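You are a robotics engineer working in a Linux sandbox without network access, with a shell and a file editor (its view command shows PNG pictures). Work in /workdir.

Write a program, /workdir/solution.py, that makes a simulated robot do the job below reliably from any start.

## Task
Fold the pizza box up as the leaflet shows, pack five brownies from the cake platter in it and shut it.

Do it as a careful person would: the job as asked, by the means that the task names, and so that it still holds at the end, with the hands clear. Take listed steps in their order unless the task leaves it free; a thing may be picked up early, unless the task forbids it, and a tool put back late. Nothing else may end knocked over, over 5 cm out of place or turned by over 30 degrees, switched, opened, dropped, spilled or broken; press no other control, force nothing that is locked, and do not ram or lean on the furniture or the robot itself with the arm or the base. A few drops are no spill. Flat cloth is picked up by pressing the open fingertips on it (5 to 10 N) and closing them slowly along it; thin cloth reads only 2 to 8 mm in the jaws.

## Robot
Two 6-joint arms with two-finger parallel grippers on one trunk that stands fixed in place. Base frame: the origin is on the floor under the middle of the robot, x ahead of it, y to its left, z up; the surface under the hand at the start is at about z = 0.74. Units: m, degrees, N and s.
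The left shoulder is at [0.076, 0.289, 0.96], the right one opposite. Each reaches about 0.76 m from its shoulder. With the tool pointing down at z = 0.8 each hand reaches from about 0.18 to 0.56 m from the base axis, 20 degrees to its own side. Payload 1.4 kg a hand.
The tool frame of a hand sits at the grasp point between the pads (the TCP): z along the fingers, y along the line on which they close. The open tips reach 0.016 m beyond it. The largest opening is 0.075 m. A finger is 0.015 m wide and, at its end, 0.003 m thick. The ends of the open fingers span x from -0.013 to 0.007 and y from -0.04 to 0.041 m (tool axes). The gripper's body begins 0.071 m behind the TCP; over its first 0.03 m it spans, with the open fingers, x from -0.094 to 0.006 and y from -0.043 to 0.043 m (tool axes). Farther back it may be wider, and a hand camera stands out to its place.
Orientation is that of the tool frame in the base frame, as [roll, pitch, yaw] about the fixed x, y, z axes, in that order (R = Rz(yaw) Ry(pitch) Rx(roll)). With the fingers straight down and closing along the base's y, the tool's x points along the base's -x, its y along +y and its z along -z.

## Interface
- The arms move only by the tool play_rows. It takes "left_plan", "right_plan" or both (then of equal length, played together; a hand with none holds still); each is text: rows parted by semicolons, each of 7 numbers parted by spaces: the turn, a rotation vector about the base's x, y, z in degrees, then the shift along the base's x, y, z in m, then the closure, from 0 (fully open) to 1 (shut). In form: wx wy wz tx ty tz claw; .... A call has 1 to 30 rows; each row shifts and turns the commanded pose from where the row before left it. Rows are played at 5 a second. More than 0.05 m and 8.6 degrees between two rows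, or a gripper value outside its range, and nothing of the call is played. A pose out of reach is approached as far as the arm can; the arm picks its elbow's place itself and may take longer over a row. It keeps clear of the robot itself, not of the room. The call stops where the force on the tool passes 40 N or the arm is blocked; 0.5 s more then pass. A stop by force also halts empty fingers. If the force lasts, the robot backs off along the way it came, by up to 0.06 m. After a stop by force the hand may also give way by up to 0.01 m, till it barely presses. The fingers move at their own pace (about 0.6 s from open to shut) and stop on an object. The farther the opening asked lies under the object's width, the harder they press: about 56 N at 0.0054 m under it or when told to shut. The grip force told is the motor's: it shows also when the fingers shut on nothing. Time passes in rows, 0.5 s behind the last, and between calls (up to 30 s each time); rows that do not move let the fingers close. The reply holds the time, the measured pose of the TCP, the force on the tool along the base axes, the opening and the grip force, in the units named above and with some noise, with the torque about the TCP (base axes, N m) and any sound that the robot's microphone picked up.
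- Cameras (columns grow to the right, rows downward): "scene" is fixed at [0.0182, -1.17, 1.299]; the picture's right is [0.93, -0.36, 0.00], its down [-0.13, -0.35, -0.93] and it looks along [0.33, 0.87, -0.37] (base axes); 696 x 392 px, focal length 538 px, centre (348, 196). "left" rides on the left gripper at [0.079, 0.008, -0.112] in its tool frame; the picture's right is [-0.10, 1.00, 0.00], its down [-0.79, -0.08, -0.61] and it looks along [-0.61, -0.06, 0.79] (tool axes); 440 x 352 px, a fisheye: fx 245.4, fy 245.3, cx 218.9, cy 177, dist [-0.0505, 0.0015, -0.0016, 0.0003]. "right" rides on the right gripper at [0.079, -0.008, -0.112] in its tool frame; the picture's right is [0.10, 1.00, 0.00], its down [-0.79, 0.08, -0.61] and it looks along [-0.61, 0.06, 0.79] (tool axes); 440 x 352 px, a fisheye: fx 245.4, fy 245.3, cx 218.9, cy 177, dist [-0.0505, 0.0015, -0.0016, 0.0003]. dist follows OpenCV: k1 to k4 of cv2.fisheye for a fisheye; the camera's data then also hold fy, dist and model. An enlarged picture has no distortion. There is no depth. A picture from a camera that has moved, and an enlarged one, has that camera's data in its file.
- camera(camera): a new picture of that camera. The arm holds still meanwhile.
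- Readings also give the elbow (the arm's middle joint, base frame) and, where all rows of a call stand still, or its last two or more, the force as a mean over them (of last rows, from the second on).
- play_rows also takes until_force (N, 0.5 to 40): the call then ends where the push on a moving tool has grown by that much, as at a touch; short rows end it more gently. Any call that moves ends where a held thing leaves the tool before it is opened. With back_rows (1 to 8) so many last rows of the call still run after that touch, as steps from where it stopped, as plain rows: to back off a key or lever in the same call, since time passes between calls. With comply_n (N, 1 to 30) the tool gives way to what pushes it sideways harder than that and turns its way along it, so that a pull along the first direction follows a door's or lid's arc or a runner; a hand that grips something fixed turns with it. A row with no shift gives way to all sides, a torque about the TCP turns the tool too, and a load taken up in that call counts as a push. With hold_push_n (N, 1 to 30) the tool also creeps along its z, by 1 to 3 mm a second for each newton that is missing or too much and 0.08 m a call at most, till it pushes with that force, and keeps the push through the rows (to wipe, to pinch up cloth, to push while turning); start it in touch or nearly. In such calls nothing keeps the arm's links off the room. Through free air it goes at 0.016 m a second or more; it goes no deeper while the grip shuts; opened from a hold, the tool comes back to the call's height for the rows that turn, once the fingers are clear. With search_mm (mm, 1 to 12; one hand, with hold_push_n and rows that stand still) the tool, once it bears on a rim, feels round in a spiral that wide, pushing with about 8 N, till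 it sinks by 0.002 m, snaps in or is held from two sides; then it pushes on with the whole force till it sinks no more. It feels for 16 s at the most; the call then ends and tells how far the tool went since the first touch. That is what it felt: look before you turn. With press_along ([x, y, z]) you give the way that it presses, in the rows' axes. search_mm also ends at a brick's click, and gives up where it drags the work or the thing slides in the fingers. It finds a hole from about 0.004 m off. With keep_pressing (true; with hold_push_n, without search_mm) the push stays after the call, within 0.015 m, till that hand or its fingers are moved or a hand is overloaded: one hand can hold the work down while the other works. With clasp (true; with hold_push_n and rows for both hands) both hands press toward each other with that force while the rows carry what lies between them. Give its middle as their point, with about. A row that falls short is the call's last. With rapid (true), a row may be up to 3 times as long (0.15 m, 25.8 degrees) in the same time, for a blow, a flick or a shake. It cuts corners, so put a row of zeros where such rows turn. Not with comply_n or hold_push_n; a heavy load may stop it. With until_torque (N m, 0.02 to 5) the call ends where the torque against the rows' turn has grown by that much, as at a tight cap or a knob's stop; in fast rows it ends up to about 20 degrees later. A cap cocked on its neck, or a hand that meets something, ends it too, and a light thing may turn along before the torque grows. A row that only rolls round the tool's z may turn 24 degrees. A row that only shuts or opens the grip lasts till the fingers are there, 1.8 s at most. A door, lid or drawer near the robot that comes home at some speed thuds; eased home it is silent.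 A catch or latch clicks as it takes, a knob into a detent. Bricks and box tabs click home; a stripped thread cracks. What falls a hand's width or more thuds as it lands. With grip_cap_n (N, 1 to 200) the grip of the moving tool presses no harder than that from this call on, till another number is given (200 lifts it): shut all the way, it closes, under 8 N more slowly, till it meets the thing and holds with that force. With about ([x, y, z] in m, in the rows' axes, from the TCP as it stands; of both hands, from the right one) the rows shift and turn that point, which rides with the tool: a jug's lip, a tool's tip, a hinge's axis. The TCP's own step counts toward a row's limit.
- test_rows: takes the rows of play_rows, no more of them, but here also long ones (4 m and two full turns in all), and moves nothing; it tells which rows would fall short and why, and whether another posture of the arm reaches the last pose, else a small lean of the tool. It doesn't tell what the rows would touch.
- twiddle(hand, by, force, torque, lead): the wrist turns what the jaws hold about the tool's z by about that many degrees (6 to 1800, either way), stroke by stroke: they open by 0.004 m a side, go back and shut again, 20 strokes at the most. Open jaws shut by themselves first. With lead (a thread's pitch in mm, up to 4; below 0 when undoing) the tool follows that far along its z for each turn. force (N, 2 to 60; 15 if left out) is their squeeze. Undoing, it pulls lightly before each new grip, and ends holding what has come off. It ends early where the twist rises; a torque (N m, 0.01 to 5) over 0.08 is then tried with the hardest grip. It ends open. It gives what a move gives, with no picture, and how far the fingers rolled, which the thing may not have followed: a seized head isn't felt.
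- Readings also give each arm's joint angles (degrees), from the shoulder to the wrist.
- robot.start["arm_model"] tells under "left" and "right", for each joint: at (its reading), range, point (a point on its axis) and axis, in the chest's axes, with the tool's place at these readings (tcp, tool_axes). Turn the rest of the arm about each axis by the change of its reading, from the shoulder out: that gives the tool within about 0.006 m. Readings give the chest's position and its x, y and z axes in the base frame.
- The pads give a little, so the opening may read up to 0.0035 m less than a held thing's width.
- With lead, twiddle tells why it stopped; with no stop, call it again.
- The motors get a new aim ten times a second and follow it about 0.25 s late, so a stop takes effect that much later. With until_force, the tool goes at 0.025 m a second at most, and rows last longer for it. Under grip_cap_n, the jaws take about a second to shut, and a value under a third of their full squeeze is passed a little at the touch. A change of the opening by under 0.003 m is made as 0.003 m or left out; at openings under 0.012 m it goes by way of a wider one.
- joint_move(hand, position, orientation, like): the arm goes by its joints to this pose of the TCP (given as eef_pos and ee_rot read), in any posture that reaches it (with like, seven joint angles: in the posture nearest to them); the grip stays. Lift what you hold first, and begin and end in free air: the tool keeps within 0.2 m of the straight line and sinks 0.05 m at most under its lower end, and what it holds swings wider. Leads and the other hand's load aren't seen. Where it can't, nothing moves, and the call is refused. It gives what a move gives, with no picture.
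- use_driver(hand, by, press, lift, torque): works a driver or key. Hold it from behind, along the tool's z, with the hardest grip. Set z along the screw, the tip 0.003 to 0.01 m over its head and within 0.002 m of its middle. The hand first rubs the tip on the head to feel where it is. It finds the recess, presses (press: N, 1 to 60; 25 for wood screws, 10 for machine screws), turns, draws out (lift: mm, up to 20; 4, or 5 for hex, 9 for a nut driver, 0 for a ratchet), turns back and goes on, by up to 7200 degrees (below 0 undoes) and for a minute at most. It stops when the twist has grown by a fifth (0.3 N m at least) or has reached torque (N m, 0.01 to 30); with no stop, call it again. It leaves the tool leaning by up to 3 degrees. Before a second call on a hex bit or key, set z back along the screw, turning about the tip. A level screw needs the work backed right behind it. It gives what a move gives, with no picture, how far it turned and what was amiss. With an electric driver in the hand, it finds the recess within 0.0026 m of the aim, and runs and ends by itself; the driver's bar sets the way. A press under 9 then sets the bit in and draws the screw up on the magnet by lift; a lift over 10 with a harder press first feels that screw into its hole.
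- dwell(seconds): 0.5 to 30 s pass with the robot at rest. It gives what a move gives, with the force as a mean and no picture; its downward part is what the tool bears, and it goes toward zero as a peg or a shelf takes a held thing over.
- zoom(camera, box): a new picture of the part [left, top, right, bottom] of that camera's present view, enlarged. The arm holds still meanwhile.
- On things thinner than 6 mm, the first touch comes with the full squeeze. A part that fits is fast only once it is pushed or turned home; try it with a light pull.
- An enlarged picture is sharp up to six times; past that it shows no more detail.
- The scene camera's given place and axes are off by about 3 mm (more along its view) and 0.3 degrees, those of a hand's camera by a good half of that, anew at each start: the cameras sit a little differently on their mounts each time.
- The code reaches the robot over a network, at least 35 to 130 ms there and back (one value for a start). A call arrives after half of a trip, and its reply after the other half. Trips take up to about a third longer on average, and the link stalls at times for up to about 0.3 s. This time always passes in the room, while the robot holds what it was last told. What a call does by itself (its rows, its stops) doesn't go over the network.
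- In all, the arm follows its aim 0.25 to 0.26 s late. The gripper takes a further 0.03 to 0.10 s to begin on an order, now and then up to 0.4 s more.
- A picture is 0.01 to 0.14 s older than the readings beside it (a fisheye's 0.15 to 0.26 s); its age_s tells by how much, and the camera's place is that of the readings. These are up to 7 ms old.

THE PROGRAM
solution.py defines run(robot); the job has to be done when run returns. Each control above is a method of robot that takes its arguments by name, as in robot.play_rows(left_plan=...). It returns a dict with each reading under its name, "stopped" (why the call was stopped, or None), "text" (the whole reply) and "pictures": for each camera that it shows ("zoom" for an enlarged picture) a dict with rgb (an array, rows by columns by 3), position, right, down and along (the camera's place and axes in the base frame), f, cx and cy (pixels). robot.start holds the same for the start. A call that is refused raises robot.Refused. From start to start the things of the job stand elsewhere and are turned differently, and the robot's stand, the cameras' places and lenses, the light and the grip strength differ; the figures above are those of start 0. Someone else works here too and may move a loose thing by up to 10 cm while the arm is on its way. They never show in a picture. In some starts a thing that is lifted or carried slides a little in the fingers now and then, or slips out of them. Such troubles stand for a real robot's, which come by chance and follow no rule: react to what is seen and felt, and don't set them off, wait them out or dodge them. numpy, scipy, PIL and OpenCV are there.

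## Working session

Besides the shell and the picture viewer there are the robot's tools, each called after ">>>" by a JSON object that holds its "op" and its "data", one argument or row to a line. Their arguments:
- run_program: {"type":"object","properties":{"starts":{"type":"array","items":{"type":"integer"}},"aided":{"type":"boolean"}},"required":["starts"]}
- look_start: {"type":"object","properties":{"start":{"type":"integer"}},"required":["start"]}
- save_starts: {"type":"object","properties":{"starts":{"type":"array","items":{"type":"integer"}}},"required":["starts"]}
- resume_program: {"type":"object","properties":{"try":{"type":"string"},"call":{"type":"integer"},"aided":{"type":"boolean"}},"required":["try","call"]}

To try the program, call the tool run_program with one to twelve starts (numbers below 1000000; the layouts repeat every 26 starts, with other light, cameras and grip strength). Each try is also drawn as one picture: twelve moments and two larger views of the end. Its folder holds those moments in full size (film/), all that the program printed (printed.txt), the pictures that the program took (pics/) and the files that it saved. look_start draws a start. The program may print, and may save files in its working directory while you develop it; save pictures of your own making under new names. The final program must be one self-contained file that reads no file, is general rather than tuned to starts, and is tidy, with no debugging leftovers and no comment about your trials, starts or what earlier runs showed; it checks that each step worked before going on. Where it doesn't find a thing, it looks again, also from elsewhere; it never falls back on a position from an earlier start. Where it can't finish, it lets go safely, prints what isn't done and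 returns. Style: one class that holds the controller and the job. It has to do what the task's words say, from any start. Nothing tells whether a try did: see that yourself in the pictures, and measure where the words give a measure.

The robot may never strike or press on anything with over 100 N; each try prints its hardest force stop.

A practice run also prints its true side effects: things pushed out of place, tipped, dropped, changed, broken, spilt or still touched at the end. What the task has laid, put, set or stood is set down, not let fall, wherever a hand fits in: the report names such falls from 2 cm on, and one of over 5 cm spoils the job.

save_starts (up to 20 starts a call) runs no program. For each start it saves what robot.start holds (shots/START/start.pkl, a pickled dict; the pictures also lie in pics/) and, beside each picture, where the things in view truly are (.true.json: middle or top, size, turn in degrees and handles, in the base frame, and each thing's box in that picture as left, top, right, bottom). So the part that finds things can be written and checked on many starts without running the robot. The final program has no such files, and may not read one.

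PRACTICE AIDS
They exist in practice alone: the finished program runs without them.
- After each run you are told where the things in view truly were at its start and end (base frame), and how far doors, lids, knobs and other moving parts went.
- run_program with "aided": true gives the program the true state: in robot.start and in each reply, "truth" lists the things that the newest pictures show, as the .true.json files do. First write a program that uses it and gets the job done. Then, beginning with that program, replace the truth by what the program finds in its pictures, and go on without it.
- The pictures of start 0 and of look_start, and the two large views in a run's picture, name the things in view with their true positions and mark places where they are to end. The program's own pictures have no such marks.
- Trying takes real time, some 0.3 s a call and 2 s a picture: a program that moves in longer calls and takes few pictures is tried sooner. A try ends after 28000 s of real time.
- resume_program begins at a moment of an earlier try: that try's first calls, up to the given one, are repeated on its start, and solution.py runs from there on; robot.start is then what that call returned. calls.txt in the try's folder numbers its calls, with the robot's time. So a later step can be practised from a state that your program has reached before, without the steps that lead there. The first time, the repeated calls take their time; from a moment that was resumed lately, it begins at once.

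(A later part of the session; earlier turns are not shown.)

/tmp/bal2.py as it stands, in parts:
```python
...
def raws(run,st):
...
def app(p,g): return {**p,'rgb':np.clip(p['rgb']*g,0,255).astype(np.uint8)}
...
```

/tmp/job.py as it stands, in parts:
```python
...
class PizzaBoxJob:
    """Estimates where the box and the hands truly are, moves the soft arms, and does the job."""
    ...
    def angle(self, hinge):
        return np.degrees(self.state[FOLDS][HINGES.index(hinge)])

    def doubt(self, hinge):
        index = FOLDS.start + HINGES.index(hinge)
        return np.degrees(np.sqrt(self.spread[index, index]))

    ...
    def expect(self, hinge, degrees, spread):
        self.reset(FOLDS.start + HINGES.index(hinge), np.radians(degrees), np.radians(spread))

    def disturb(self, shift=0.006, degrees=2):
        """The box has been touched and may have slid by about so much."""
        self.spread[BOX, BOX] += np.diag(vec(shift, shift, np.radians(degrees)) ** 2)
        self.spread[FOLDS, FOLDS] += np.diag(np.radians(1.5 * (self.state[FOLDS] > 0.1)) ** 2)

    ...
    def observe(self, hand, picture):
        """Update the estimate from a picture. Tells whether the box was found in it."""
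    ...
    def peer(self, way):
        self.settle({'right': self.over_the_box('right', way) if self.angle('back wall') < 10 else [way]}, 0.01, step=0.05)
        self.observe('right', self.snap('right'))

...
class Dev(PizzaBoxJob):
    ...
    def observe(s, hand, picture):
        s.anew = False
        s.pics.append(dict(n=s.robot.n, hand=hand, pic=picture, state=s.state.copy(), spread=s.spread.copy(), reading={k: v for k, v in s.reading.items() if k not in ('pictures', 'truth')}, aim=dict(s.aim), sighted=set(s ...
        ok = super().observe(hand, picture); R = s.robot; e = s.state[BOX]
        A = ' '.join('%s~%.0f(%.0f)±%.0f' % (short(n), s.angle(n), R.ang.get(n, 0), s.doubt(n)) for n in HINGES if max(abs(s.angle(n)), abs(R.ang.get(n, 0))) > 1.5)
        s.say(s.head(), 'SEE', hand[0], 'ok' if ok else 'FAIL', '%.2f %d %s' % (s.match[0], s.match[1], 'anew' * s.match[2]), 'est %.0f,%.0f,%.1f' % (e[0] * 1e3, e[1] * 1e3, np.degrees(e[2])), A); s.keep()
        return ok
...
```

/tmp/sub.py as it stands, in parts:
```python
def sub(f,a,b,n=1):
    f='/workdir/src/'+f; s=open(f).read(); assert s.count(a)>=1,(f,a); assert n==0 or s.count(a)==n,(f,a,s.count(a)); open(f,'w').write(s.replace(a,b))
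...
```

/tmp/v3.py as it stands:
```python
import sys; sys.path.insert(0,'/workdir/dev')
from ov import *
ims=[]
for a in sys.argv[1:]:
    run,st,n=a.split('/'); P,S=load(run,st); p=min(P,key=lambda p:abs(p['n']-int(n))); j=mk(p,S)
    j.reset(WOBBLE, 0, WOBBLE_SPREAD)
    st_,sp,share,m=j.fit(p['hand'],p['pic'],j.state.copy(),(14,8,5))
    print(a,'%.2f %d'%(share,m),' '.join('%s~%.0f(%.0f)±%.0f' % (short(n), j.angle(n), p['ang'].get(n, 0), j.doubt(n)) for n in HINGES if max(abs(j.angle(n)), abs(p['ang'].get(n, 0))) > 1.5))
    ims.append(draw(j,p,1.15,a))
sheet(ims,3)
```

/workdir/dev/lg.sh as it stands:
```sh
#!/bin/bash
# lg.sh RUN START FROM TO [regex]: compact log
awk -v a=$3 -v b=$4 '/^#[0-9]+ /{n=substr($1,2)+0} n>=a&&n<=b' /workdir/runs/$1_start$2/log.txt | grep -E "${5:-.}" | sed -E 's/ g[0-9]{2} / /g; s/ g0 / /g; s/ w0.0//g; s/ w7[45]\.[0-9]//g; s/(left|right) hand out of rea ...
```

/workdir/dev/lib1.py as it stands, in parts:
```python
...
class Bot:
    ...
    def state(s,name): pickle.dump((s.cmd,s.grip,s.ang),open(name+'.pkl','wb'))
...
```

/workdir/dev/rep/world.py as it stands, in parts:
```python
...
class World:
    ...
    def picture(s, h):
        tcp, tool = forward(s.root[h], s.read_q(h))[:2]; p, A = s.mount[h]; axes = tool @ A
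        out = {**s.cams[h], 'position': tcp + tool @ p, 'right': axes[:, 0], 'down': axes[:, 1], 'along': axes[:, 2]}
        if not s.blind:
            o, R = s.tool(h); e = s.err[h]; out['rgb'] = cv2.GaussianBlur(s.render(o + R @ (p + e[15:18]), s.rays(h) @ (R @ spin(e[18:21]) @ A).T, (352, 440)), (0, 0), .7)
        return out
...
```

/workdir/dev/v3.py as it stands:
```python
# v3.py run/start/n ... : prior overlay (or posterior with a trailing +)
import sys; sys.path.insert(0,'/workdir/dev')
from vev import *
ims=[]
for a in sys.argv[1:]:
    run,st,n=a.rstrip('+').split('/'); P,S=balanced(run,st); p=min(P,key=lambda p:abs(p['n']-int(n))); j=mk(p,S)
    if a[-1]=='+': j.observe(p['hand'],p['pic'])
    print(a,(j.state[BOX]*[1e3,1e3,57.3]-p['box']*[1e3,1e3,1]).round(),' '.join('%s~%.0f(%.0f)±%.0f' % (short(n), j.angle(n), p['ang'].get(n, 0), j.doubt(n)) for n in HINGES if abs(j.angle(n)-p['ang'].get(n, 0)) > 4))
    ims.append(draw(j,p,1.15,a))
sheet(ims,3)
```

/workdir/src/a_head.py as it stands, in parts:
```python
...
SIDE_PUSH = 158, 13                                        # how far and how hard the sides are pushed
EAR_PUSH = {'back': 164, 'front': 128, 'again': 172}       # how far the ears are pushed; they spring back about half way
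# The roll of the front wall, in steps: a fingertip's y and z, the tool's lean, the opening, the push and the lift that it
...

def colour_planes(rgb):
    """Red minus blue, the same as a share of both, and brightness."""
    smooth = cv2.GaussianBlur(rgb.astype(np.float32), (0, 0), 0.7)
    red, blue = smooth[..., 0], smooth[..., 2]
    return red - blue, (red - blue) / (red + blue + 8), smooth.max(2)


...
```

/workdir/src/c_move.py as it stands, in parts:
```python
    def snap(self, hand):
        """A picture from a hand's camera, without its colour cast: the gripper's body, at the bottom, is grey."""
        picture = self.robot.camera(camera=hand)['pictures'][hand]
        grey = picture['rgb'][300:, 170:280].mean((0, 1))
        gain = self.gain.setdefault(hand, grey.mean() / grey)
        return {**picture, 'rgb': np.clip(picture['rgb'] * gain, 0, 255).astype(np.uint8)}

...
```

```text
truly, parts that move: pizza box wall top turns from 90 (shut) to 0 (open) degrees: -0 at the start, -0.3 to 89.7 on the way, 87.4 at the end; pizza box inner wall turns from 90 (shut) to 0 (open) degrees: 0 at the start, 0 to 138.6 on the way, 91.8 at the end; pizza box front wall turns from 90 (shut) to 0 (open) degrees: -0 at the start, -0.1 to 90.7 on the way, 89.4 at the end; pizza box left front ear turns from 90 (shut) to 0 (open) degrees: -0 at the start, -60.7 to 127.7 on the way, 89.6 at the end; pizza box right front ear turns from 90 (shut) to 0 (open) degrees: -0 at the start, -76.9 to 130.8 on the way, 89.6 at the end; pizza box back wall turns from 90 (shut) to 0 (open) degrees: -0 at the start, -2.1 to 90.9 on the way, 88 at the end; pizza box left side turns from 90 (shut) to 0 (open) degrees: 0 at the start, 0 to 156.8 on the way, 90.5 at the end; pizza box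 right back ear turns from 90 (shut) to 0 (open) degrees: 0 at the start, -76.8 to 172 on the way, 102.4 at the end
stage1 #17 t23; stage2 #77 t152; stage3 #110 t214; stage4 #145 t291; roll #190 t405; stage5 #205 t440; stage6 #288 t653; stage7 #390 t822; stage8 #416 t883; MARK stop #416 t883 WT=87 IW=92 FW=89 fFE=90 nFE=90 BW=88 fS=90 nBE=102 nS=90 FL=86 L=94 nW=93 fBE=103 fW=94; MARK end #418 t887 WT=87 IW=92 FW=89 fFE=90 nFE=90 BW=88 fS=90 nBE=102 nS=90 FL=86 L=94 nW=93 fBE=103 fW=94;

start 85: the program ran to its end; ended at 856 s after 420 calls; force stops 4, the hardest at 50 N; side effects: brownie was dropped, not set down; brownie was let fall 6 cm into its place; picture: runs/098_start85/film.png
truly, at the start (base frame, m): pizza box middle [0.446, 0.147, 0.741], turned 180.0 degrees; brownie middle [0.666, -0.022, 0.757], turned -88.0 degrees; pizza box inside top [0.446, 0.146, 0.743], turned 180.0 degrees; brownie middle [0.664, 0.133, 0.757], turned -92.0 degrees; brownie middle [0.666, 0.21, 0.757], turned -87.0 degrees; brownie middle [0.665, -0.1, 0.757], turned -87.0 degrees; brownie middle [0.665, 0.055, 0.757], turned -91.0 degrees; pizza box right side middle [0.324, 0.147, 0.741], turned to 0.0 degrees (shut 90.0, open 0.0); pizza box right front ear middle [0.324, 0.275, 0.741], turned to -0.0 degrees (shut 90.0, open 0.0); pizza box right back ear middle [0.324, 0.021, 0.741], turned to 0.0 degrees (shut 90.0, open 0.0); pizza box front wall middle [0.447, 0.275, 0.741], turned to -0.0 degrees (shut 90.0, open 0.0); pizza box wall top middle [0.447, 0.303, 0.741], turned to -0.0 degrees (shut 90.0, open 0.0); pizza box back wall middle [0.446, 0.02, 0.741], turned to -0.0 degrees (shut 90.0, open 0.0); pizza box inner wall middle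 [0.447, 0.332, 0.741], turned to 0.0 degrees (shut 90.0, open 0.0); pizza box lid flap middle [0.446, -0.22, 0.741], turned to 0.0 degrees (shut 90.0, open 0.0); pizza box left side middle [0.568, 0.147, 0.741], turned to 0.0 degrees (shut 90.0, open 0.0)
truly, at the end (base frame, m): pizza box wall top middle [0.366, 0.235, 0.793], turned to 83.8 degrees (shut 90.0, open 0.0); pizza box front wall middle [0.366, 0.238, 0.767], turned to 89.5 degrees (shut 90.0, open 0.0); pizza box inner wall middle [0.366, 0.231, 0.768], turned to 95.4 degrees (shut 90.0, open 0.0); pizza box lid flap middle [0.366, 0.226, 0.772], turned to 87.7 degrees (shut 90.0, open 0.0); pizza box lid middle [0.364, 0.129, 0.793], turned to 92.0 degrees (shut 90.0, open 0.0); pizza box right lid wing middle [0.273, 0.134, 0.772], turned to 93.0 degrees (shut 90.0, open 0.0); pizza box right side middle [0.267, 0.138, 0.767], turned to 89.6 degrees (shut 90.0, open 0.0); pizza box left side middle [0.46, 0.134, 0.767], turned to 90.5 degrees (shut 90.0, open 0.0)
truly, parts that move: pizza box right side turns from 90 (shut) to 0 (open) degrees: 0 at the start, 0 to 160.9 on the way, 89.6 at the end; pizza box right front ear turns from 90 (shut) to 0 (open) degrees: -0 at the start, -78.3 to 130.4 on the way, 89.6 at the end; pizza box right back ear turns from 90 (shut) to 0 (open) degrees: 0 at the start, -78.3 to 172 on the way, 102.5 at the end; pizza box front wall turns from 90 (shut) to 0 (open) degrees: -0 at the start, -0.1 to 90.7 on the way, 89.5 at the end; pizza box wall top turns from 90 (shut) to 0 (open) degrees: -0 at the start, -0 to 88.8 on the way, 83.8 at the end; pizza box back wall turns from 90 (shut) to 0 (open) degrees: -0 at the start, -1 to 90.8 on the way, 90.8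 at the end; pizza box inner wall turns from 90 (shut) to 0 (open) degrees: 0 at the start, 0 to 138.1 on the way, 95.4 at the end; pizza box lid flap turns from 90 (shut) to 0 (open) degrees: 0 at the start, -26.1 to 134.3 on the way, 87.7 at the end
stage1 #17 t22; stage2 #98 t190; stage3 #117 t231; stage4 #152 t304; roll #193 t398; stage5 #206 t429; stage6 #291 t635; stage7 #391 t792; stage8 #418 t852; MARK stop #418 t852 nS=90 nFE=90 nBE=102 FW=90 WT=84 BW=91 IW=95 FL=88 fS=90 nW=93 L=92 fFE=90 fW=94 fBE=96; MARK end #420 t856 nS=90 nFE=90 nBE=102 FW=90 WT=84 BW=91 IW=95 FL=88 fS=90 nW=93 L=92 fFE=90 fW=94 fBE=96;

start 86: the program ran to its end; ended at 877 s after 427 calls; force stops 4, the hardest at 50 N; side effects: none; picture: runs/098_start86/film.png
truly, at the start (base frame, m): pizza box middle [0.287, -0.085, 0.741], turned 171.0 degrees; brownie middle [0.514, -0.017, 0.757], turned -92.0 degrees; pizza box inside top [0.286, -0.087, 0.743], turned 171.0 degrees; brownie middle [0.515, -0.095, 0.757], turned -91.0 degrees; brownie middle [0.516, 0.06, 0.757], turned -87.0 degrees; brownie middle [0.516, -0.172, 0.757], turned -88.0 degrees; brownie middle [0.515, -0.25, 0.757], turned -87.0 degrees; pizza box inner wall middle [0.315, 0.097, 0.741], turned to 0.0 degrees (shut 90.0, open 0.0); pizza box wall top middle [0.311, 0.069, 0.741], turned to -0.0 degrees (shut 90.0, open 0.0); pizza box back wall middle [0.267, -0.211, 0.741], turned to -0.0 degrees (shut 90.0, open 0.0); pizza box front wall middle [0.306, 0.04, 0.741], turned to -0.0 degrees (shut 90.0, open 0.0); pizza box left back ear middle [0.387, -0.23, 0.741], turned to 0.0 degrees (shut 90.0, open 0.0); pizza box lid middle [0.248, -0.332, 0.741], turned to 0.0 degrees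 (shut 90.0, open 0.0); pizza box left lid wing middle [0.358, -0.352, 0.741], turned to 0.0 degrees (shut 90.0, open 0.0); pizza box left front ear middle [0.427, 0.022, 0.741], turned to -0.0 degrees (shut 90.0, open 0.0); pizza box right front ear middle [0.186, 0.06, 0.741], turned to -0.0 degrees (shut 90.0, open 0.0)
truly, at the end (base frame, m): pizza box inside top [0.364, 0.151, 0.743], turned 178.0 degrees; pizza box wall top middle [0.367, 0.251, 0.793], turned to 86.9 degrees (shut 90.0, open 0.0); pizza box front wall middle [0.367, 0.255, 0.767], turned to 89.4 degrees (shut 90.0, open 0.0); pizza box inner wall middle [0.367, 0.248, 0.768], turned to 92.2 degrees (shut 90.0, open 0.0); pizza box lid flap middle [0.367, 0.243, 0.765], turned to 86.1 degrees (shut 90.0, open 0.0); pizza box lid middle [0.364, 0.146, 0.789], turned to 93.8 degrees (shut 90.0, open 0.0); pizza box right side middle [0.268, 0.156, 0.767], turned to 89.8 degrees (shut 90.0, open 0.0); pizza box right lid wing middle [0.273, 0.152, 0.769], turned to 92.8 degrees (shut 90.0, open 0.0); folded teal t-shirt middle [0.615, -0.43, 0.771], turned -89.0 degrees; yellow t-shirt middle [0.623, 0.359, 0.773], its own corners (two of the hem, then the upper outer ends) [[0.608, 0.316, 0.741], [0.603, 0.37, 0.741], [0.604, 0.458, 0.741], [0.675, 0.314, 0.741]], the middle of its top edge [0.625, 0.389, 0.797], 19% lying open; folded blue t-shirt middle [0.625, -0.426, 0.75], turned -91.0 degrees; pizza box left side middle [0.46, 0.15, 0.767], turned to 90.3 degrees (shut 90.0, open 0.0)
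truly, parts that move: pizza box inner wall turns from 90 (shut) to 0 (open) degrees: 0 at the start, 0 to 137.7 on the way, 92.2 at the end; pizza box wall top turns from 90 (shut) to 0 (open) degrees: -0 at the start, -0.2 to 89.5 on the way, 86.9 at the end; pizza box back wall turns from 90 (shut) to 0 (open) degrees: -0 at the start, -2 to 90.8 on the way, 88.1 at the end; pizza box front wall turns from 90 (shut) to 0 (open) degrees: -0 at the start, -0.1 to 90.7 on the way, 89.4 at the end; pizza box left back ear turns from 90 (shut) to 0 (open) degrees: 0 at the start, -66 to 172 on the way, 99.4 at the end; pizza box lid turns from 90 (shut) to 0 (open) degrees: 0 at the start, -3.3 to 93.8 on the way, 93.8 at the end; pizza box left lid wing turns from 90 (shut) to 0 (open) degrees: 0 at the start, -0.3 to 158.3 on the way, 93 at the end; pizza box left front ear turns from 90 (shut) to 0 (open) degrees: -0 at the start, -61.7 to 129.1 on the way, 89.6 at the end
stage1 #19 t24; stage2 #79 t148; stage3 #112 t210; stage4 #147 t286; roll #185 t381; stage5 #200 t414; stage6 #284 t629; stage7 #397 t811; stage8 #425 t874; MARK stop #425 t874 IW=92 WT=87 BW=88 FW=89 fBE=99 L=94 fW=93 fFE=90 nFE=90 FL=86 fS=90 nS=90 nW=93 nBE=102; MARK end #427 t877 IW=92 WT=87 BW=88 FW=89 fBE=99 L=94 fW=93 fFE=90 nFE=90 FL=86 fS=90 nS=90 nW=93 nBE=102;

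start 87: the program ran to its end; ended at 886 s after 429 calls; force stops 6, the hardest at 50 N; side effects: none; picture: runs/098_start87/film.png
truly, at the start (base frame, m): pizza box middle [0.357, 0.06, 0.741], turned -178.0 degrees; brownie middle [0.565, 0.055, 0.757], turned -91.0 degrees; pizza box inside top [0.357, 0.059, 0.743], turned -178.0 degrees; brownie middle [0.564, 0.133, 0.757], turned -92.0 degrees; brownie middle [0.565, -0.1, 0.757], turned -87.0 degrees; brownie middle [0.566, -0.022, 0.757], turned -88.0 degrees; brownie middle [0.566, 0.21, 0.757], turned -87.0 degrees; pizza box front wall middle [0.352, 0.187, 0.741], turned to -0.0 degrees (shut 90.0, open 0.0); pizza box wall top middle [0.351, 0.216, 0.741], turned to -0.0 degrees (shut 90.0, open 0.0); pizza box inner wall middle [0.349, 0.245, 0.741], turned to 0.0 degrees (shut 90.0, open 0.0); pizza box right front ear middle [0.23, 0.183, 0.741], turned to -0.0 degrees (shut 90.0, open 0.0); pizza box left front ear middle [0.474, 0.193, 0.741], turned to -0.0 degrees (shut 90.0, open 0.0); pizza box back wall middle [0.362, -0.067, 0.741], turned to -0.0 degrees (shut 90.0, open 0.0); pizza box right back ear middle [0.24, -0.071, 0.741], turned to 0.0 degrees (shut 90.0, open 0.0); pizza box lid middle [0.367, -0.189, 0.741], turned to 0.0 degrees (shut 90.0, open 0.0); pizza box right lid wing middle [0.255, -0.197, 0.741], turned to 0.0 degrees (shut 90.0, open 0.0)
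truly, at the end (base frame, m): pizza box wall top middle [0.356, 0.244, 0.793], turned to 83.7 degrees (shut 90.0, open 0.0); pizza box front wall middle [0.356, 0.247, 0.767], turned to 89.5 degrees (shut 90.0, open 0.0); pizza box lid flap middle [0.356, 0.235, 0.773], turned to 87.9 degrees (shut 90.0, open 0.0); pizza box inner wall middle [0.356, 0.24, 0.768], turned to 95.4 degrees (shut 90.0, open 0.0); pizza box lid middle [0.353, 0.138, 0.793], turned to 91.8 degrees (shut 90.0, open 0.0); pizza box right lid wing middle [0.262, 0.144, 0.773], turned to 92.1 degrees (shut 90.0, open 0.0); pizza box right side middle [0.257, 0.148, 0.767], turned to 89.6 degrees (shut 90.0, open 0.0); pizza box left side middle [0.45, 0.142, 0.767], turned to 90.4 degrees (shut 90.0, open 0.0); yellow t-shirt middle [0.673, 0.509, 0.773], its own corners (two of the hem, then the upper outer ends) [[0.658, 0.466, 0.741], [0.653, 0.52, 0.741], [0.654, 0.608, 0.741], [0.725, 0.464, 0.741]], the middle of its top edge [0.675, 0.539, 0.797], 19% lying open
truly, parts that move: pizza box front wall turns from 90 (shut) to 0 (open) degrees: -0 at the start, -0.1 to 90.6 on the way, 89.5 at the end; pizza box wall top turns from 90 (shut) to 0 (open) degrees: -0 at the start, -0.1 to 89.4 on the way, 83.7 at the end; pizza box inner wall turns from 90 (shut) to 0 (open) degrees: 0 at the start, 0 to 138.9 on the way, 95.4 at the end; pizza box right front ear turns from 90 (shut) to 0 (open) degrees: -0 at the start, -76.5 to 131.6 on the way, 89.6 at the end; pizza box left front ear turns from 90 (shut) to 0 (open) degrees: -0 at the start, -67.9 to 128.6 on the way, 89.6 at the end; pizza box back wall turns from 90 (shut) to 0 (open) degrees: -0 at the start, -0.6 to 90.9 on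 the way, 87.8 at the end; pizza box right back ear turns from 90 (shut) to 0 (open) degrees: 0 at the start, -76.5 to 172 on the way, 102.2 at the end; pizza box lid turns from 90 (shut) to 0 (open) degrees: 0 at the start, -2.7 to 92.1 on the way, 91.8 at the end
stage1 #17 t23; stage2 #96 t200; stage3 #114 t237; stage4 #148 t309; roll #188 t408; stage5 #215 t458; stage6 #297 t662; stage7 #400 t823; stage8 #427 t882; MARK stop #427 t882 FW=90 WT=84 IW=95 nFE=90 fFE=90 BW=88 nBE=102 L=92 nW=92 nS=90 fS=90 FL=88 fBE=103 fW=94; MARK end #429 t886 FW=90 WT=84 IW=95 nFE=90 fFE=90 BW=88 nBE=102 L=92 nW=92 nS=90 fS=90 FL=88 fBE=103 fW=94;

start 88: the program ran to its end; ended at 666 s after 323 calls; force stops 2, the hardest at 42 N; side effects: none; picture: runs/098_start88/film.png
truly, at the start (base frame, m): pizza box middle [0.449, 0.012, 0.741], turned -172.0 degrees; brownie middle [0.664, 0.083, 0.757], turned -92.0 degrees; pizza box inside top [0.45, 0.01, 0.743], turned -172.0 degrees; brownie middle [0.666, 0.16, 0.757], turned -87.0 degrees; brownie middle [0.666, -0.072, 0.757], turned -88.0 degrees; brownie middle [0.665, -0.15, 0.757], turned -87.0 degrees; brownie middle [0.665, 0.005, 0.757], turned -91.0 degrees; pizza box right back ear middle [0.347, -0.131, 0.741], turned to 0.0 degrees (shut 90.0, open 0.0); pizza box right side middle [0.328, -0.006, 0.741], turned to 0.0 degrees (shut 90.0, open 0.0); pizza box right front ear middle [0.31, 0.12, 0.741], turned to -0.0 degrees (shut 90.0, open 0.0); pizza box back wall middle [0.467, -0.114, 0.741], turned to -0.0 degrees (shut 90.0, open 0.0); pizza box wall top middle [0.427, 0.166, 0.741], turned to -0.0 degrees (shut 90.0, open 0.0); pizza box right lid wing middle [0.374, -0.255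, 0.741], turned to 0.0 degrees (shut 90.0, open 0.0); pizza box inner wall middle [0.423, 0.194, 0.741], turned to 0.0 degrees (shut 90.0, open 0.0); pizza box front wall middle [0.431, 0.138, 0.741], turned to -0.0 degrees (shut 90.0, open 0.0); pizza box lid middle [0.485, -0.235, 0.741], turned to 0.0 degrees (shut 90.0, open 0.0)
truly, at the end (base frame, m): pizza box middle [0.383, 0.252, 0.741], turned 169.0 degrees; brownie middle [0.664, 0.083, 0.757], turned -92.0 degrees; pizza box inside top [0.383, 0.25, 0.743], turned 169.0 degrees; brownie middle [0.666, 0.16, 0.757], turned -87.0 degrees; brownie middle [0.666, -0.072, 0.757], turned -88.0 degrees; brownie middle [0.665, -0.15, 0.757], turned -87.0 degrees; brownie middle [0.665, 0.005, 0.757], turned -91.0 degrees; pizza box wall top middle [0.403, 0.348, 0.793], turned to 84.7 degrees (shut 90.0, open 0.0); pizza box front wall middle [0.403, 0.351, 0.767], turned to 89.5 degrees (shut 90.0, open 0.0); pizza box inner wall middle [0.402, 0.344, 0.768], turned to 94.4 degrees (shut 90.0, open 0.0); pizza box right side middle [0.288, 0.271, 0.767], turned to 89.1 degrees (shut 90.0, open 0.0); pizza box left front ear middle [0.469, 0.335, 0.767], turned to 89.6 degrees (shut 90.0, open 0.0); pizza box left side middle [0.478, 0.232, 0.767], turned to 89.1 degrees (shut 90.0, open 0.0); pizza box right back ear middle [0.297, 0.175, 0.767], turned to 102.9 degrees (shut 90.0, open 0.0); pizza box left back ear middle [0.433, 0.148, 0.767], turned to 103.0 degrees (shut 90.0, open 0.0); pizza box back wall middle [0.358, 0.13, 0.753], turned to 26.9 degrees (shut 90.0, open 0.0)
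truly, parts that move: pizza box right back ear turns from 90 (shut) to 0 (open) degrees: 0 at the start, -76.9 to 172 on the way, 102.9 at the end; pizza box right side turns from 90 (shut) to 0 (open) degrees: 0 at the start, 0 to 160.5 on the way, 89.1 at the end; pizza box right front ear turns from 90 (shut) to 0 (open) degrees: -0 at the start, -77 to 131.6 on the way, 89.6 at the end; pizza box back wall turns from 90 (shut) to 0 (open) degrees: -0 at the start, -0 to 26.9 on the way, 26.9 at the end; pizza box wall top turns from 90 (shut) to 0 (open) degrees: -0 at the start, -1.1 to 88.8 on the way, 84.7 at the end; pizza box right lid wing turns from 90 (shut) to 0 (open) degrees: 0 at the start, 0 to 0 on the way, 0 at the end; pizza box inner wall turns from 90 (shut) to 0 (open) degrees: 0 at the start, 0 to 126 on the way, 94.4 at the end; pizza box front wall turns from 90 (shut) to 0 (open) degrees: -0 at the start, -0.1 to 90.6 on the way, 89.5 at the end
stage1 #17 t23; stage2 #122 t246; stage3 #140 t285; stage4 #175 t358; roll #214 t450; stage5 #229 t484; GIVEUP the near wing cannot be gripped
MARK stop #316 t654 nBE=103 nS=89 nFE=90 WT=86 IW=94 FW=90 FL=-8 fFE=90 fS=89 fW=94 fBE=103; MARK end #323 t666 nBE=103 nS=89 nFE=90 WT=85 IW=94 FW=90 FL=-8 fFE=90 fS=89 fW=94 fBE=103;

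start 89: the program ran to its end; ended at 887 s after 434 calls; force stops 7, the hardest at 46 N; side effects: none; picture: runs/098_start89/film.png
truly, at the start (base frame, m): pizza box middle [0.392, -0.055, 0.741], turned 168.0 degrees; brownie middle [0.615, -0.25, 0.757], turned -87.0 degrees; pizza box inside top [0.392, -0.057, 0.743], turned 168.0 degrees; brownie middle [0.616, 0.06, 0.757], turned -87.0 degrees; brownie middle [0.614, -0.017, 0.757], turned -92.0 degrees; brownie middle [0.615, -0.095, 0.757], turned -91.0 degrees; brownie middle [0.616, -0.172, 0.757], turned -88.0 degrees; pizza box right front ear middle [0.3, 0.095, 0.741], turned to -0.0 degrees (shut 90.0, open 0.0); pizza box back wall middle [0.365, -0.18, 0.741], turned to -0.0 degrees (shut 90.0, open 0.0); pizza box lid middle [0.339, -0.299, 0.741], turned to -0.0 degrees (shut 90.0, open 0.0); pizza box right side middle [0.273, -0.029, 0.741], turned to 0.0 degrees (shut 90.0, open 0.0); pizza box right back ear middle [0.246, -0.153, 0.741], turned to 0.0 degrees (shut 90.0, open 0.0); pizza box right lid wing middle [0.229, -0.278, 0.741], turned to 0.0 degrees (shut 90.0, open 0.0); pizza box front wall middle [0.419, 0.069, 0.741], turned to -0.0 degrees (shut 90.0, open 0.0); pizza box left lid wing middle [0.448, -0.326, 0.741], turned to 0.0 degrees (shut 90.0, open 0.0); pizza box left back ear middle [0.484, -0.205, 0.741], turned to 0.0 degrees (shut 90.0, open 0.0)
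truly, at the end (base frame, m): pizza box wall top middle [0.355, 0.256, 0.793], turned to 81.7 degrees (shut 90.0, open 0.0); pizza box front wall middle [0.355, 0.259, 0.767], turned to 89.5 degrees (shut 90.0, open 0.0); pizza box inner wall middle [0.355, 0.252, 0.768], turned to 97.4 degrees (shut 90.0, open 0.0); pizza box lid flap middle [0.355, 0.247, 0.765], turned to 85.9 degrees (shut 90.0, open 0.0); pizza box lid middle [0.355, 0.15, 0.789], turned to 94.0 degrees (shut 90.0, open 0.0); pizza box right side middle [0.259, 0.156, 0.767], turned to 89.7 degrees (shut 90.0, open 0.0); pizza box right lid wing middle [0.264, 0.152, 0.769], turned to 92.8 degrees (shut 90.0, open 0.0); pizza box left side middle [0.451, 0.158, 0.767], turned to 90.8 degrees (shut 90.0, open 0.0)
truly, parts that move: pizza box right front ear turns from 90 (shut) to 0 (open) degrees: -0 at the start, -76.2 to 138.8 on the way, 89.6 at the end; pizza box back wall turns from 90 (shut) to 0 (open) degrees: -0 at the start, -1.2 to 90.8 on the way, 89 at the end; pizza box lid turns from 90 (shut) to 0 (open) degrees: -0 at the start, -1.8 to 94 on the way, 94 at the end; pizza box right side turns from 90 (shut) to 0 (open) degrees: 0 at the start, 0 to 160.2 on the way, 89.7 at the end; pizza box right back ear turns from 90 (shut) to 0 (open) degrees: 0 at the start, -76.1 to 172 on the way, 102.5 at the end; pizza box right lid wing turns from 90 (shut) to 0 (open) degrees: 0 at the start, 0 to 158 on the way, 92.8 at the end; pizza box front wall turns from 90 (shut) to 0 (open) degrees: -0 at the start, -0.1 to 90.6 on the way, 89.5 at the end; pizza box left lid wing turns from 90 (shut) to 0 (open) degrees: 0 at the start, -0.2 to 159.7 on the way, 93.8 at the end
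stage1 #17 t22; stage2 #97 t200; stage3 #116 t241; stage4 #150 t313; roll #189 t406; stage5 #219 t452; stage6 #300 t659; stage7 #404 t822; stage8 #432 t883; MARK stop #432 t883 nFE=90 BW=89 L=94 nS=90 nBE=102 nW=93 FW=90 fW=94 fBE=99 FL=86 WT=82 IW=97 fFE=90 fS=91; MARK end #434 t887 nFE=90 BW=89 L=94 nS=90 nBE=102 nW=93 FW=90 fW=94 fBE=99 FL=86 WT=82 IW=97 fFE=90 fS=91;

start 90: the program ran to its end; ended at 941 s after 460 calls; force stops 4, the hardest at 50 N; side effects: none; picture: runs/098_start90/film.png
truly, at the start (base frame, m): pizza box middle [0.377, 0.054, 0.741], turned -174.0 degrees; brownie middle [0.566, 0.21, 0.757], turned -87.0 degrees; pizza box inside top [0.377, 0.052, 0.743], turned -174.0 degrees; brownie middle [0.564, 0.132, 0.757], turned -92.0 degrees; brownie middle [0.566, -0.023, 0.757], turned -88.0 degrees; brownie middle [0.565, -0.1, 0.757], turned -87.0 degrees; brownie middle [0.565, 0.055, 0.757], turned -91.0 degrees; pizza box wall top middle [0.361, 0.209, 0.741], turned to -0.0 degrees (shut 90.0, open 0.0); pizza box front wall middle [0.364, 0.18, 0.741], turned to -0.0 degrees (shut 90.0, open 0.0); pizza box inner wall middle [0.359, 0.237, 0.741], turned to 0.0 degrees (shut 90.0, open 0.0); pizza box right back ear middle [0.268, -0.084, 0.741], turned to 0.0 degrees (shut 90.0, open 0.0); pizza box right lid wing middle [0.29, -0.209, 0.741], turned to 0.0 degrees (shut 90.0, open 0.0); pizza box back wall middle [0.389, -0.073, 0.741], turned to -0.0 degrees (shut 90.0, open 0.0); pizza box right front ear middle [0.243, 0.169, 0.741], turned to -0.0 degrees (shut 90.0, open 0.0); pizza box lid middle [0.401, -0.194, 0.741], turned to 0.0 degrees (shut 90.0, open 0.0); pizza box left front ear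 middle [0.486, 0.193, 0.741], turned to -0.0 degrees (shut 90.0, open 0.0)
truly, at the end (base frame, m): pizza box wall top middle [0.369, 0.253, 0.793], turned to 86.6 degrees (shut 90.0, open 0.0); pizza box front wall middle [0.369, 0.256, 0.767], turned to 89.5 degrees (shut 90.0, open 0.0); pizza box inner wall middle [0.369, 0.249, 0.768], turned to 92.6 degrees (shut 90.0, open 0.0); pizza box lid flap middle [0.369, 0.244, 0.765], turned to 86.0 degrees (shut 90.0, open 0.0); pizza box lid middle [0.371, 0.147, 0.789], turned to 93.9 degrees (shut 90.0, open 0.0); pizza box right side middle [0.275, 0.152, 0.767], turned to 90.2 degrees (shut 90.0, open 0.0); pizza box right lid wing middle [0.28, 0.148, 0.769], turned to 91.8 degrees (shut 90.0, open 0.0); pizza box left side middle [0.468, 0.157, 0.767], turned to 90.2 degrees (shut 90.0, open 0.0); folded teal t-shirt middle [0.665, -0.28, 0.771], turned -89.0 degrees; yellow t-shirt middle [0.673, 0.509, 0.773], its own corners (two of the hem, then the upper outer ends) [[0.658, 0.466, 0.741], [0.653, 0.52, 0.741], [0.654, 0.608, 0.741], [0.725, 0.464, 0.741]], the middle of its top edge [0.675, 0.539, 0.797], 19% lying open; folded blue t-shirt middle [0.675, -0.276, 0.75], turned -91.0 degrees
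truly, parts that move: pizza box wall top turns from 90 (shut) to 0 (open) degrees: -0 at the start, -0.6 to 89.8 on the way, 86.6 at the end; pizza box front wall turns from 90 (shut) to 0 (open) degrees: -0 at the start, -0 to 90.7 on the way, 89.5 at the end; pizza box inner wall turns from 90 (shut) to 0 (open) degrees: 0 at the start, 0 to 138 on the way, 92.6 at the end; pizza box right back ear turns from 90 (shut) to 0 (open) degrees: 0 at the start, -75.7 to 172 on the way, 102.3 at the end; pizza box right lid wing turns from 90 (shut) to 0 (open) degrees: 0 at the start, 0 to 156 on the way, 91.8 at the end; pizza box back wall turns from 90 (shut) to 0 (open) degrees: -0 at the start, -2.1 to 90.9 on the way, 88.1 at the end; pizza box right front ear turns from 90 (shut) to 0 (open) degrees: -0 at the start, -75.8 to 135.9 on the way, 89.6 at the end; pizza box lid turns from 90 (shut) to 0 (open) degrees: 0 at the start, -1.9 to 93.9 on the way, 93.9 at the end
stage1 #17 t24; stage2 #87 t170; stage3 #131 t254; stage4 #166 t330; roll #206 t429; stage5 #221 t464; stage6 #304 t669; stage7 #431 t872; stage8 #458 t937; MARK stop #458 t937 WT=87 FW=90 IW=93 nBE=102 nW=92 BW=88 nFE=90 L=94 fFE=90 nS=90 FL=86 fS=90 fBE=103 fW=94; MARK end #460 t941 WT=87 FW=90 IW=93 nBE=102 nW=92 BW=88 nFE=90 L=94 fFE=90 nS=90 FL=86 fS=90 fBE=103 fW=94;
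```

```bash
cd /workdir; W=190 dev/lg.sh 098 88 262 316 | grep -v present | head -50; python3 dev/v3.py $(grep -E "peer.*SEE" runs/098_start88/log.txt | sed -n 2,7p | grep -oE '^#[0-9]+' | tr -d '#' | sed 's/.*/098\/88\/&+/')
```

```text
#262 raise_bac B368,159,0.0 tilt1 L=17 |r -21,-60,183 F-1,-2,1 
#263 raise_bac B368,159,0.0 L=2 |r -19,-373,97 F-0,0,0 
#264 stand_bac |r -18,-399,311 F-0,-0,0 
#265 raise_bac SEE r ok 0.86 139 est 359,161,0.1 FW~92(90)±2 WT~89(87)±4 IW~90(93)±4 BW~33(0)±1 fS~88(89)±2 fFE~88(90)±2 fBE~105(103)±3 nS~93(89)±2 nFE~83(90)±3 nBE~105(103)±4
#268 hold_stil B372,301,-23.0 tilt13 |l -15,100,20 w9.0 F2,1,5 
#269 peer |r 159,-320,184 F-2,-2,-1 
#270 peer SEE r ok 0.85 269 est 363,305,-21.8 FW~92(90)±2 WT~86(87)±4 IW~91(94)±5 BW~31(0)±2 fS~88(89)±1 fFE~88(90)±3 fBE~105(103)±4 nS~92(89)±1 nFE~81(90)±3 nBE~105(103)±4
#271 twist |r 126,-277,108 w65.0 F1,-0,-0 
#272 twist |r 124,-277,106 w1.9 F0,-1,-0 
#274 twist B372,301,-22.0 tilt13 IW=94 WT=86 fW=159 FL=-19 L=1 |r 66,-284,100 w2.6 F1,0,1 
#275 twist B371,301,-23.0 tilt13 FL=-8 fW=94 |r 87,-307,197 w25.0 F-0,-0,-0 
#276 stand_bac |r 76,-433,184 F1,1,2 
#279 hold_stil B372,249,-11.0 tilt13 |l -15,98,19 w9.0 F1,-0,3 
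#280 peer |r -151,-299,231 F0,-1,-1 
#281 peer SEE r ok 0.77 194 est 368,256,-10.5 FW~92(90)±2 WT~84(86)±4 IW~92(94)±5 BW~39(0)±2 FL~-0(-8)±0 fS~88(89)±2 fFE~87(90)±3 fBE~105(103)±4 fW~95(94)±7 nS~91(89)±2 nFE~81(90)±4 nBE~105(
#282 twist |r -120,-250,146 w65.0 F0,-1,0 
#283 twist |r -121,-249,141 F-1,-2,-0 
#284 twist |r -150,-295,203 w73.0 F1,-1,-1 
#285 peer |r -152,-250,264 w73.0 F1,-2,-3 
#286 peer SEE r ok 0.80 241 est 371,256,-10.7 FW~92(90)±2 WT~83(86)±4 IW~93(94)±5 BW~49(0)±2 FL~-0(-8)±0 fS~88(89)±1 fFE~88(90)±3 fBE~105(103)±4 fW~95(94)±7 nS~90(89)±1 nFE~81(90)±3 nBE~105(
#287 twist |r -121,-221,172 w66.2 F-0,0,0 
#288 twist B372,248,-11.0 tilt13 |r -120,-220,168 w66.2 F0,-0,1 
#289 twist |r -122,-220,166 F-1,0,-0 
#290 twist |r -149,-255,235 F0,-1,-1 
#291 peer |r -149,-241,247 F-0,-3,-2 OOR 4 0.021
#292 peer |r -149,-237,248 F-0,-1,-2 OOR 4 0.021
#293 peer |r -149,-234,250 F1,-2,-2 OOR 4 0.019
MISS r 50
#294 peer SEE r ok 0.78 243 est 372,257,-10.7 FW~93(90)±1 WT~81(86)±4 IW~94(94)±5 BW~52(0)±1 FL~-0(-8)±0 fS~87(89)±1 fFE~88(90)±2 fBE~105(103)±4 fW~95(94)±8 nS~90(89)±1 nFE~82(90)±3 nBE~105(
#295 twist |r -149,-236,245 F-1,2,1 OOR 4 0.005
#296 twist |r -120,-209,176 w64.6 F0,-0,-1 
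#297 twist |r -121,-211,169 F0,-2,-0 
#298 twist |r -143,-239,230 w73.0 F1,-0,-1 OOR 4 0.011
#299 peer |r -144,-238,232 w73.0 F0,0,-0 OOR 4 0.02
#300 peer |r -144,-235,232 w73.0 F-1,-1,-1 OOR 4 0.017
#301 peer |r -144,-233,234 w73.0 F0,1,1 OOR 4 0.015
MISS r 76
#302 peer SEE r ok 0.81 234 est 372,258,-10.7 FW~93(90)±1 WT~79(86)±4 IW~95(94)±5 BW~53(0)±1 FL~-0(-8)±0 fS~87(89)±1 fFE~88(90)±2 fBE~105(103)±4 fW~95(94)±8 nS~90(89)±1 nFE~83(90)±3 nBE~105(
#303 twist |r -145,-233,228 w73.0 F-0,2,2 OOR 4 0.006
#304 twist |r -120,-210,168 w65.0 F-0,1,0 
#305 twist |r -121,-212,172 w65.0 F0,-2,-2 
#306 twist |r -119,-211,173 F1,-2,-1 
#307 twist |r -139,-234,226 w73.0 F1,-1,-1 OOR 4 0.022
#308 peer |r -140,-233,227 w73.0 F-0,-0,-1 OOR 4 0.02
#309 peer |r -140,-233,229 w73.0 F-1,0,-0 OOR 4 0.019
#310 peer |r -140,-233,229 w73.0 F0,-0,-1 OOR 4 0.017
MISS r 80
#311 peer SEE r ok 0.80 226 est 371,257,-10.7 FW~92(90)±1 WT~77(86)±4 IW~96(94)±5 BW~53(0)±1 L~2(1)±2 FL~-0(-8)±0 fS~88(89)±1 fFE~87(90)±2 fBE~105(103)±4 fW~95(94)±9 nS~90(89)±1 nFE~82(90)±2
#312 twist |r -141,-232,229 w73.0 F-1,-1,-0 OOR 4 0.016
#313 twist |r -120,-210,171 w65.0 F-1,0,-0 
098/88/281+ [-4.  7.  1.] BW~39(0)±2 FL~-0(-8)±0 nFE~81(90)±4
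098/88/286+ [-1.  7.  0.] BW~49(0)±2 FL~-0(-8)±0 nFE~81(90)±3
098/88/294+ [0. 9. 0.] WT~81(86)±4 BW~52(0)±1 FL~-0(-8)±0 nFE~82(90)±3
098/88/302+ [-0. 10.  0.] WT~79(86)±4 BW~53(0)±1 FL~-0(-8)±0 nFE~83(90)±3
098/88/311+ [-1.  9.  0.] WT~77(86)±4 BW~53(0)±1 FL~-0(-8)±0 nFE~82(90)±2
```

View /tmp/a.png

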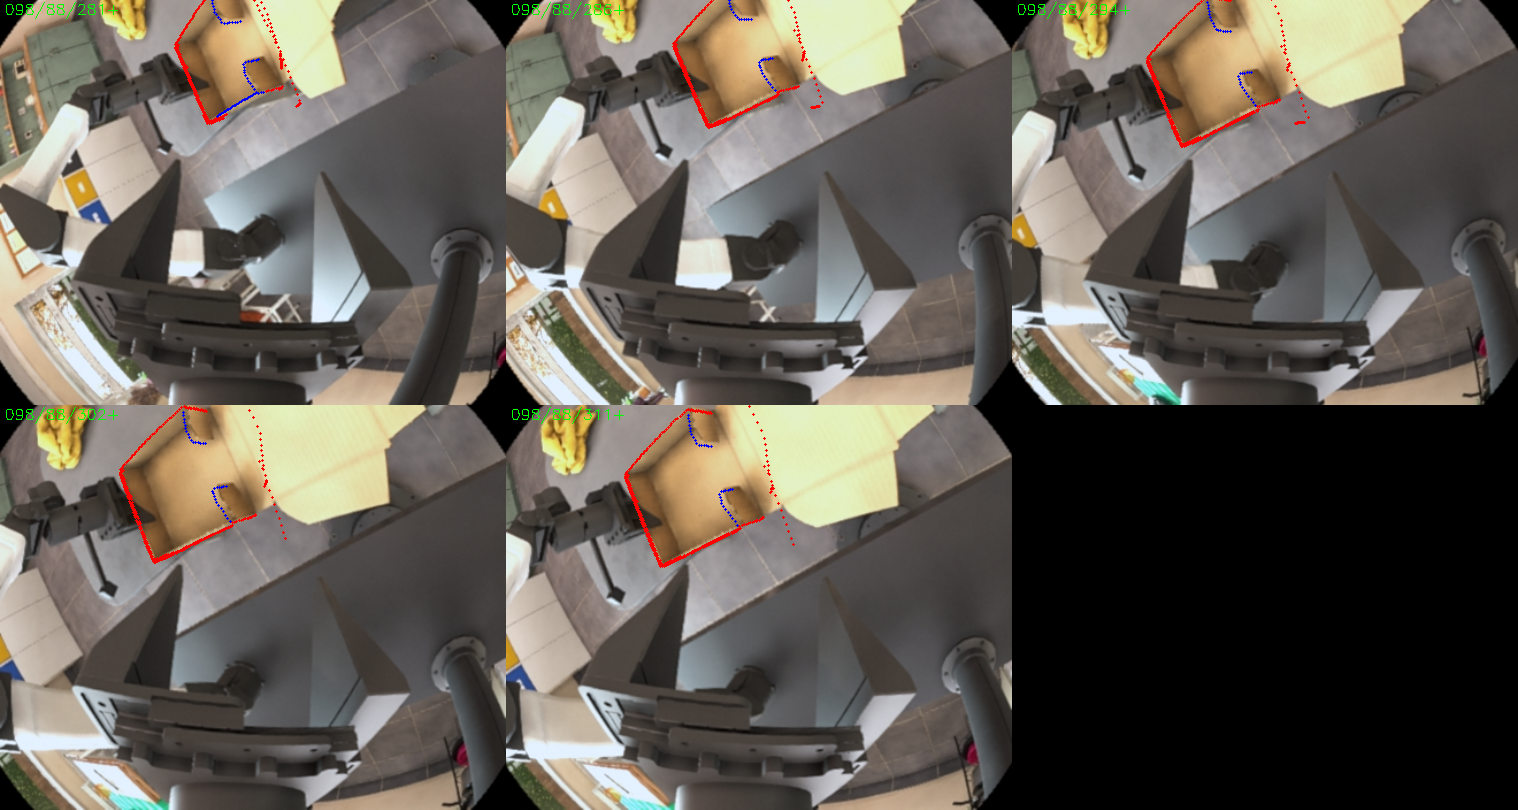

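```bash
cd /workdir; cat > /tmp/p4.py <<'E'
exec(open('/tmp/sub.py').read())
sub('a_head.py','def colour_planes(rgb):','''def develop(raw, gain):
    """A picture with a gain on each colour. Where overexposure has cut the red off, it is made up from green and blue."""
    red, green, blue = np.moveaxis(raw * gain, -1, 0)
    rgb = np.dstack([np.maximum(red, (1.75 * green - 0.75 * blue) * (raw[..., 0] > 245)), green, blue])
    return (rgb * 255 / np.maximum(rgb.max(-1, keepdims=True), 255)).astype(np.uint8)


def colour_planes(rgb):''')
sub('c_move.py','''        gain = self.gain.setdefault(hand, grey.mean() / grey)
        return {**picture, 'rgb': np.clip(picture['rgb'] * gain, 0, 255).astype(np.uint8)}''','''        return {**picture, 'rgb': develop(picture['rgb'], self.gain.setdefault(hand, grey.mean() / grey))}''')
sub('a_head.py',"'again': 172}","'again': 168}")
E
python3 /tmp/p4.py; dev/mk.sh /tmp/e.py; grep -n "gain" dev/ov.py dev/v3.py dev/*.py | sort -u | cut -c1-170 | head; cd /tmp; sed -i "s/p\['rgb'\]=np.clip(cv2.imread(f)\[...,::-1\]\*j.gain\[h\],0,255).astype(np.uint8)/p['rgb']=develop(cv2.imread(f)[...,::-1],j.gain[h])/" pc.py
cat > sc2.py <<'E'
from bal2 import *
def one(a):
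    run,st=a; out=[]
    log=open('/workdir/runs/%s_start%s/log.txt'%(run,st)).read()
    looks=[int(n) for n in re.findall(r'#(\d+) [^|\n]*peer[^|\n]*SEE',log)][1:-1]
    for n,h,j,p,j2 in raws(run,st):
        if n in looks and j2:
            j.state,j.spread=j2.state,j2.spread
            o='%s/%s/%d real %.0f'%(run,st,n,j2.angle('back wall')); k=j.state.copy(),j.spread.copy()
            for new,pr,sp in ((0,30,4.9),(1,30,4.9),(1,24,4.9),(1,35,4.9),(1,38,7),(1,30,6)):
                j.state,j.spread=k[0].copy(),k[1].copy(); j.disturb(.006,2)
                j.expect('back wall',pr,sp); j.expect('lid',-1,3)
                ok=PizzaBoxJob.observe(j,h,{**p,'rgb':develop(p['rgb'],j.gain[h])} if new else app(p,j.gain[h])); o+=' | %.0f±%.0f%s'%(j.angle('back wall')+j.angle('lid')*.7,j.doubt('back wall'),' X'[not ok])
            out.append(o)
    return out
if __name__=='__main__':
    A=[(run,int(d.split('start')[1])) for run in sys.argv[1:] for d in sorted(glob.glob('/workdir/runs/%s_*'%run))]
    for o in Pool(8).map(one,A):
        for l in o: print(l)
E
python3 sc2.py 097 098 2>&1 | tail -40
```

```text
dev/vev.py:10:            j=mk(p,S); j.gain={h:np.ones(3)}
dev/vev.py:12:            G[h]=j.gain[h]
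dev/wrap.py:35:            d['aim'] = {h: Way(*w) for h, w in d['aim'].items()}; d['bracing'] = set(d['bracing']); s.__dict__.update(d); pad(s); s.gain.update({h: g.mean(
097/61/236 real 27 | 31±2  | 31±2  | 22±2  | 32±2  | 32±2  | 31±2 
097/61/242 real 31 | 32±2  | 32±2  | 18±2  | 32±2  | 32±2  | 32±2 
097/63/260 real 30 | 32±2  | 32±2  | 25±5  | 37±4  | 29±2  | 32±2 
097/64/237 real 31 | 28±2  | 28±2  | 28±2  | 32±2  | 28±2  | 28±2 
097/68/288 real 27 | 26±2  | 26±2  | 19±2  | 29±4  | 26±2  | 26±2 
097/71/232 real 21 | 25±4  | 25±4  | 23±2  | 24±2  | 22±2  | 23±2 
097/77/245 real 30 | 31±2  | 31±2  | 29±2  | 31±2  | 31±2  | 31±2 
097/78/223 real 39 | 29±2  | 29±2  | 29±2  | 30±2  | 29±2  | 29±2 
097/78/228 real 26 | 28±2  | 28±2  | 28±2  | 32±3  | 28±2  | 28±2 
097/79/229 real 37 | 28±2  | 29±2  | 23±3  | 29±2  | 27±2  | 29±2 
097/79/234 real 43 | 28±2  | 28±2  | 23±2  | 30±4  | 28±2  | 28±2 
097/79/239 real 26 | 28±2  | 28±2  | 28±2  | 29±2  | 28±2  | 28±2 
097/80/232 real 30 | 33±2  | 33±2  | 26±3  | 33±2  | 32±2  | 32±2 
097/80/237 real 32 | 31±2  | 31±2  | 23±5  | 31±2  | 31±2  | 31±2 
097/81/225 real 30 | 29±4  | 28±2  | 28±2  | 31±2  | 31±2  | 31±2 
097/84/232 real 27 | 29±2  | 29±2  | 24±2  | 31±4  | 29±2  | 29±2 
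098/61/240 real 28 | 31±2  | 31±2  | 28±2  | 31±2  | 31±2  | 31±2 
098/64/288 real 29 | 25±2  | 25±2  | 23±5X | 28±2  | 37±7X | 29±6X
098/77/278 real 29 | 31±2  | 31±2  | 28±2  | 32±2  | 31±2  | 31±2 
098/80/249 real 29 | 34±2  | 34±2  | 25±3  | 34±2  | 34±2  | 33±2 
098/82/259 real 30 | 30±2  | 30±2  | 29±2  | 35±4  | 30±2  | 30±2 
098/84/257 real 26 | 27±2  | 27±2  | 27±2  | 29±4  | 27±2  | 27±2 
098/85/259 real 29 | 28±2  | 28±2  | 23±2  | 28±2  | 28±2  | 28±2 
098/86/253 real 27 | 29±2  | 29±2  | 29±2  | 33±4  | 29±2  | 29±2 
098/87/268 real 27 | 30±2  | 30±2  | 25±2  | 30±2  | 30±2  | 30±2 
098/88/281 real 39 | 27±2  | 27±2  | 22±2  | 33±4  | 27±2  | 27±2 
098/88/286 real 49 | 27±2  | 29±2  | 28±2  | 29±2  | 29±2  | 28±2 
098/88/294 real 52 | 27±2  | 28±2  | 27±2  | 28±2  | 28±2  | 28±2 
098/88/302 real 53 | 27±2  | 28±2  | 27±2  | 28±2  | 27±2  | 27±2 
098/89/271 real 28 | 29±2  | 30±2  | 29±2  | 35±4  | 30±2  | 30±2 
098/90/276 real 29 | 20±2  | 20±2  | 18±2  | 34±5X | 27±2  | 19±2 
```

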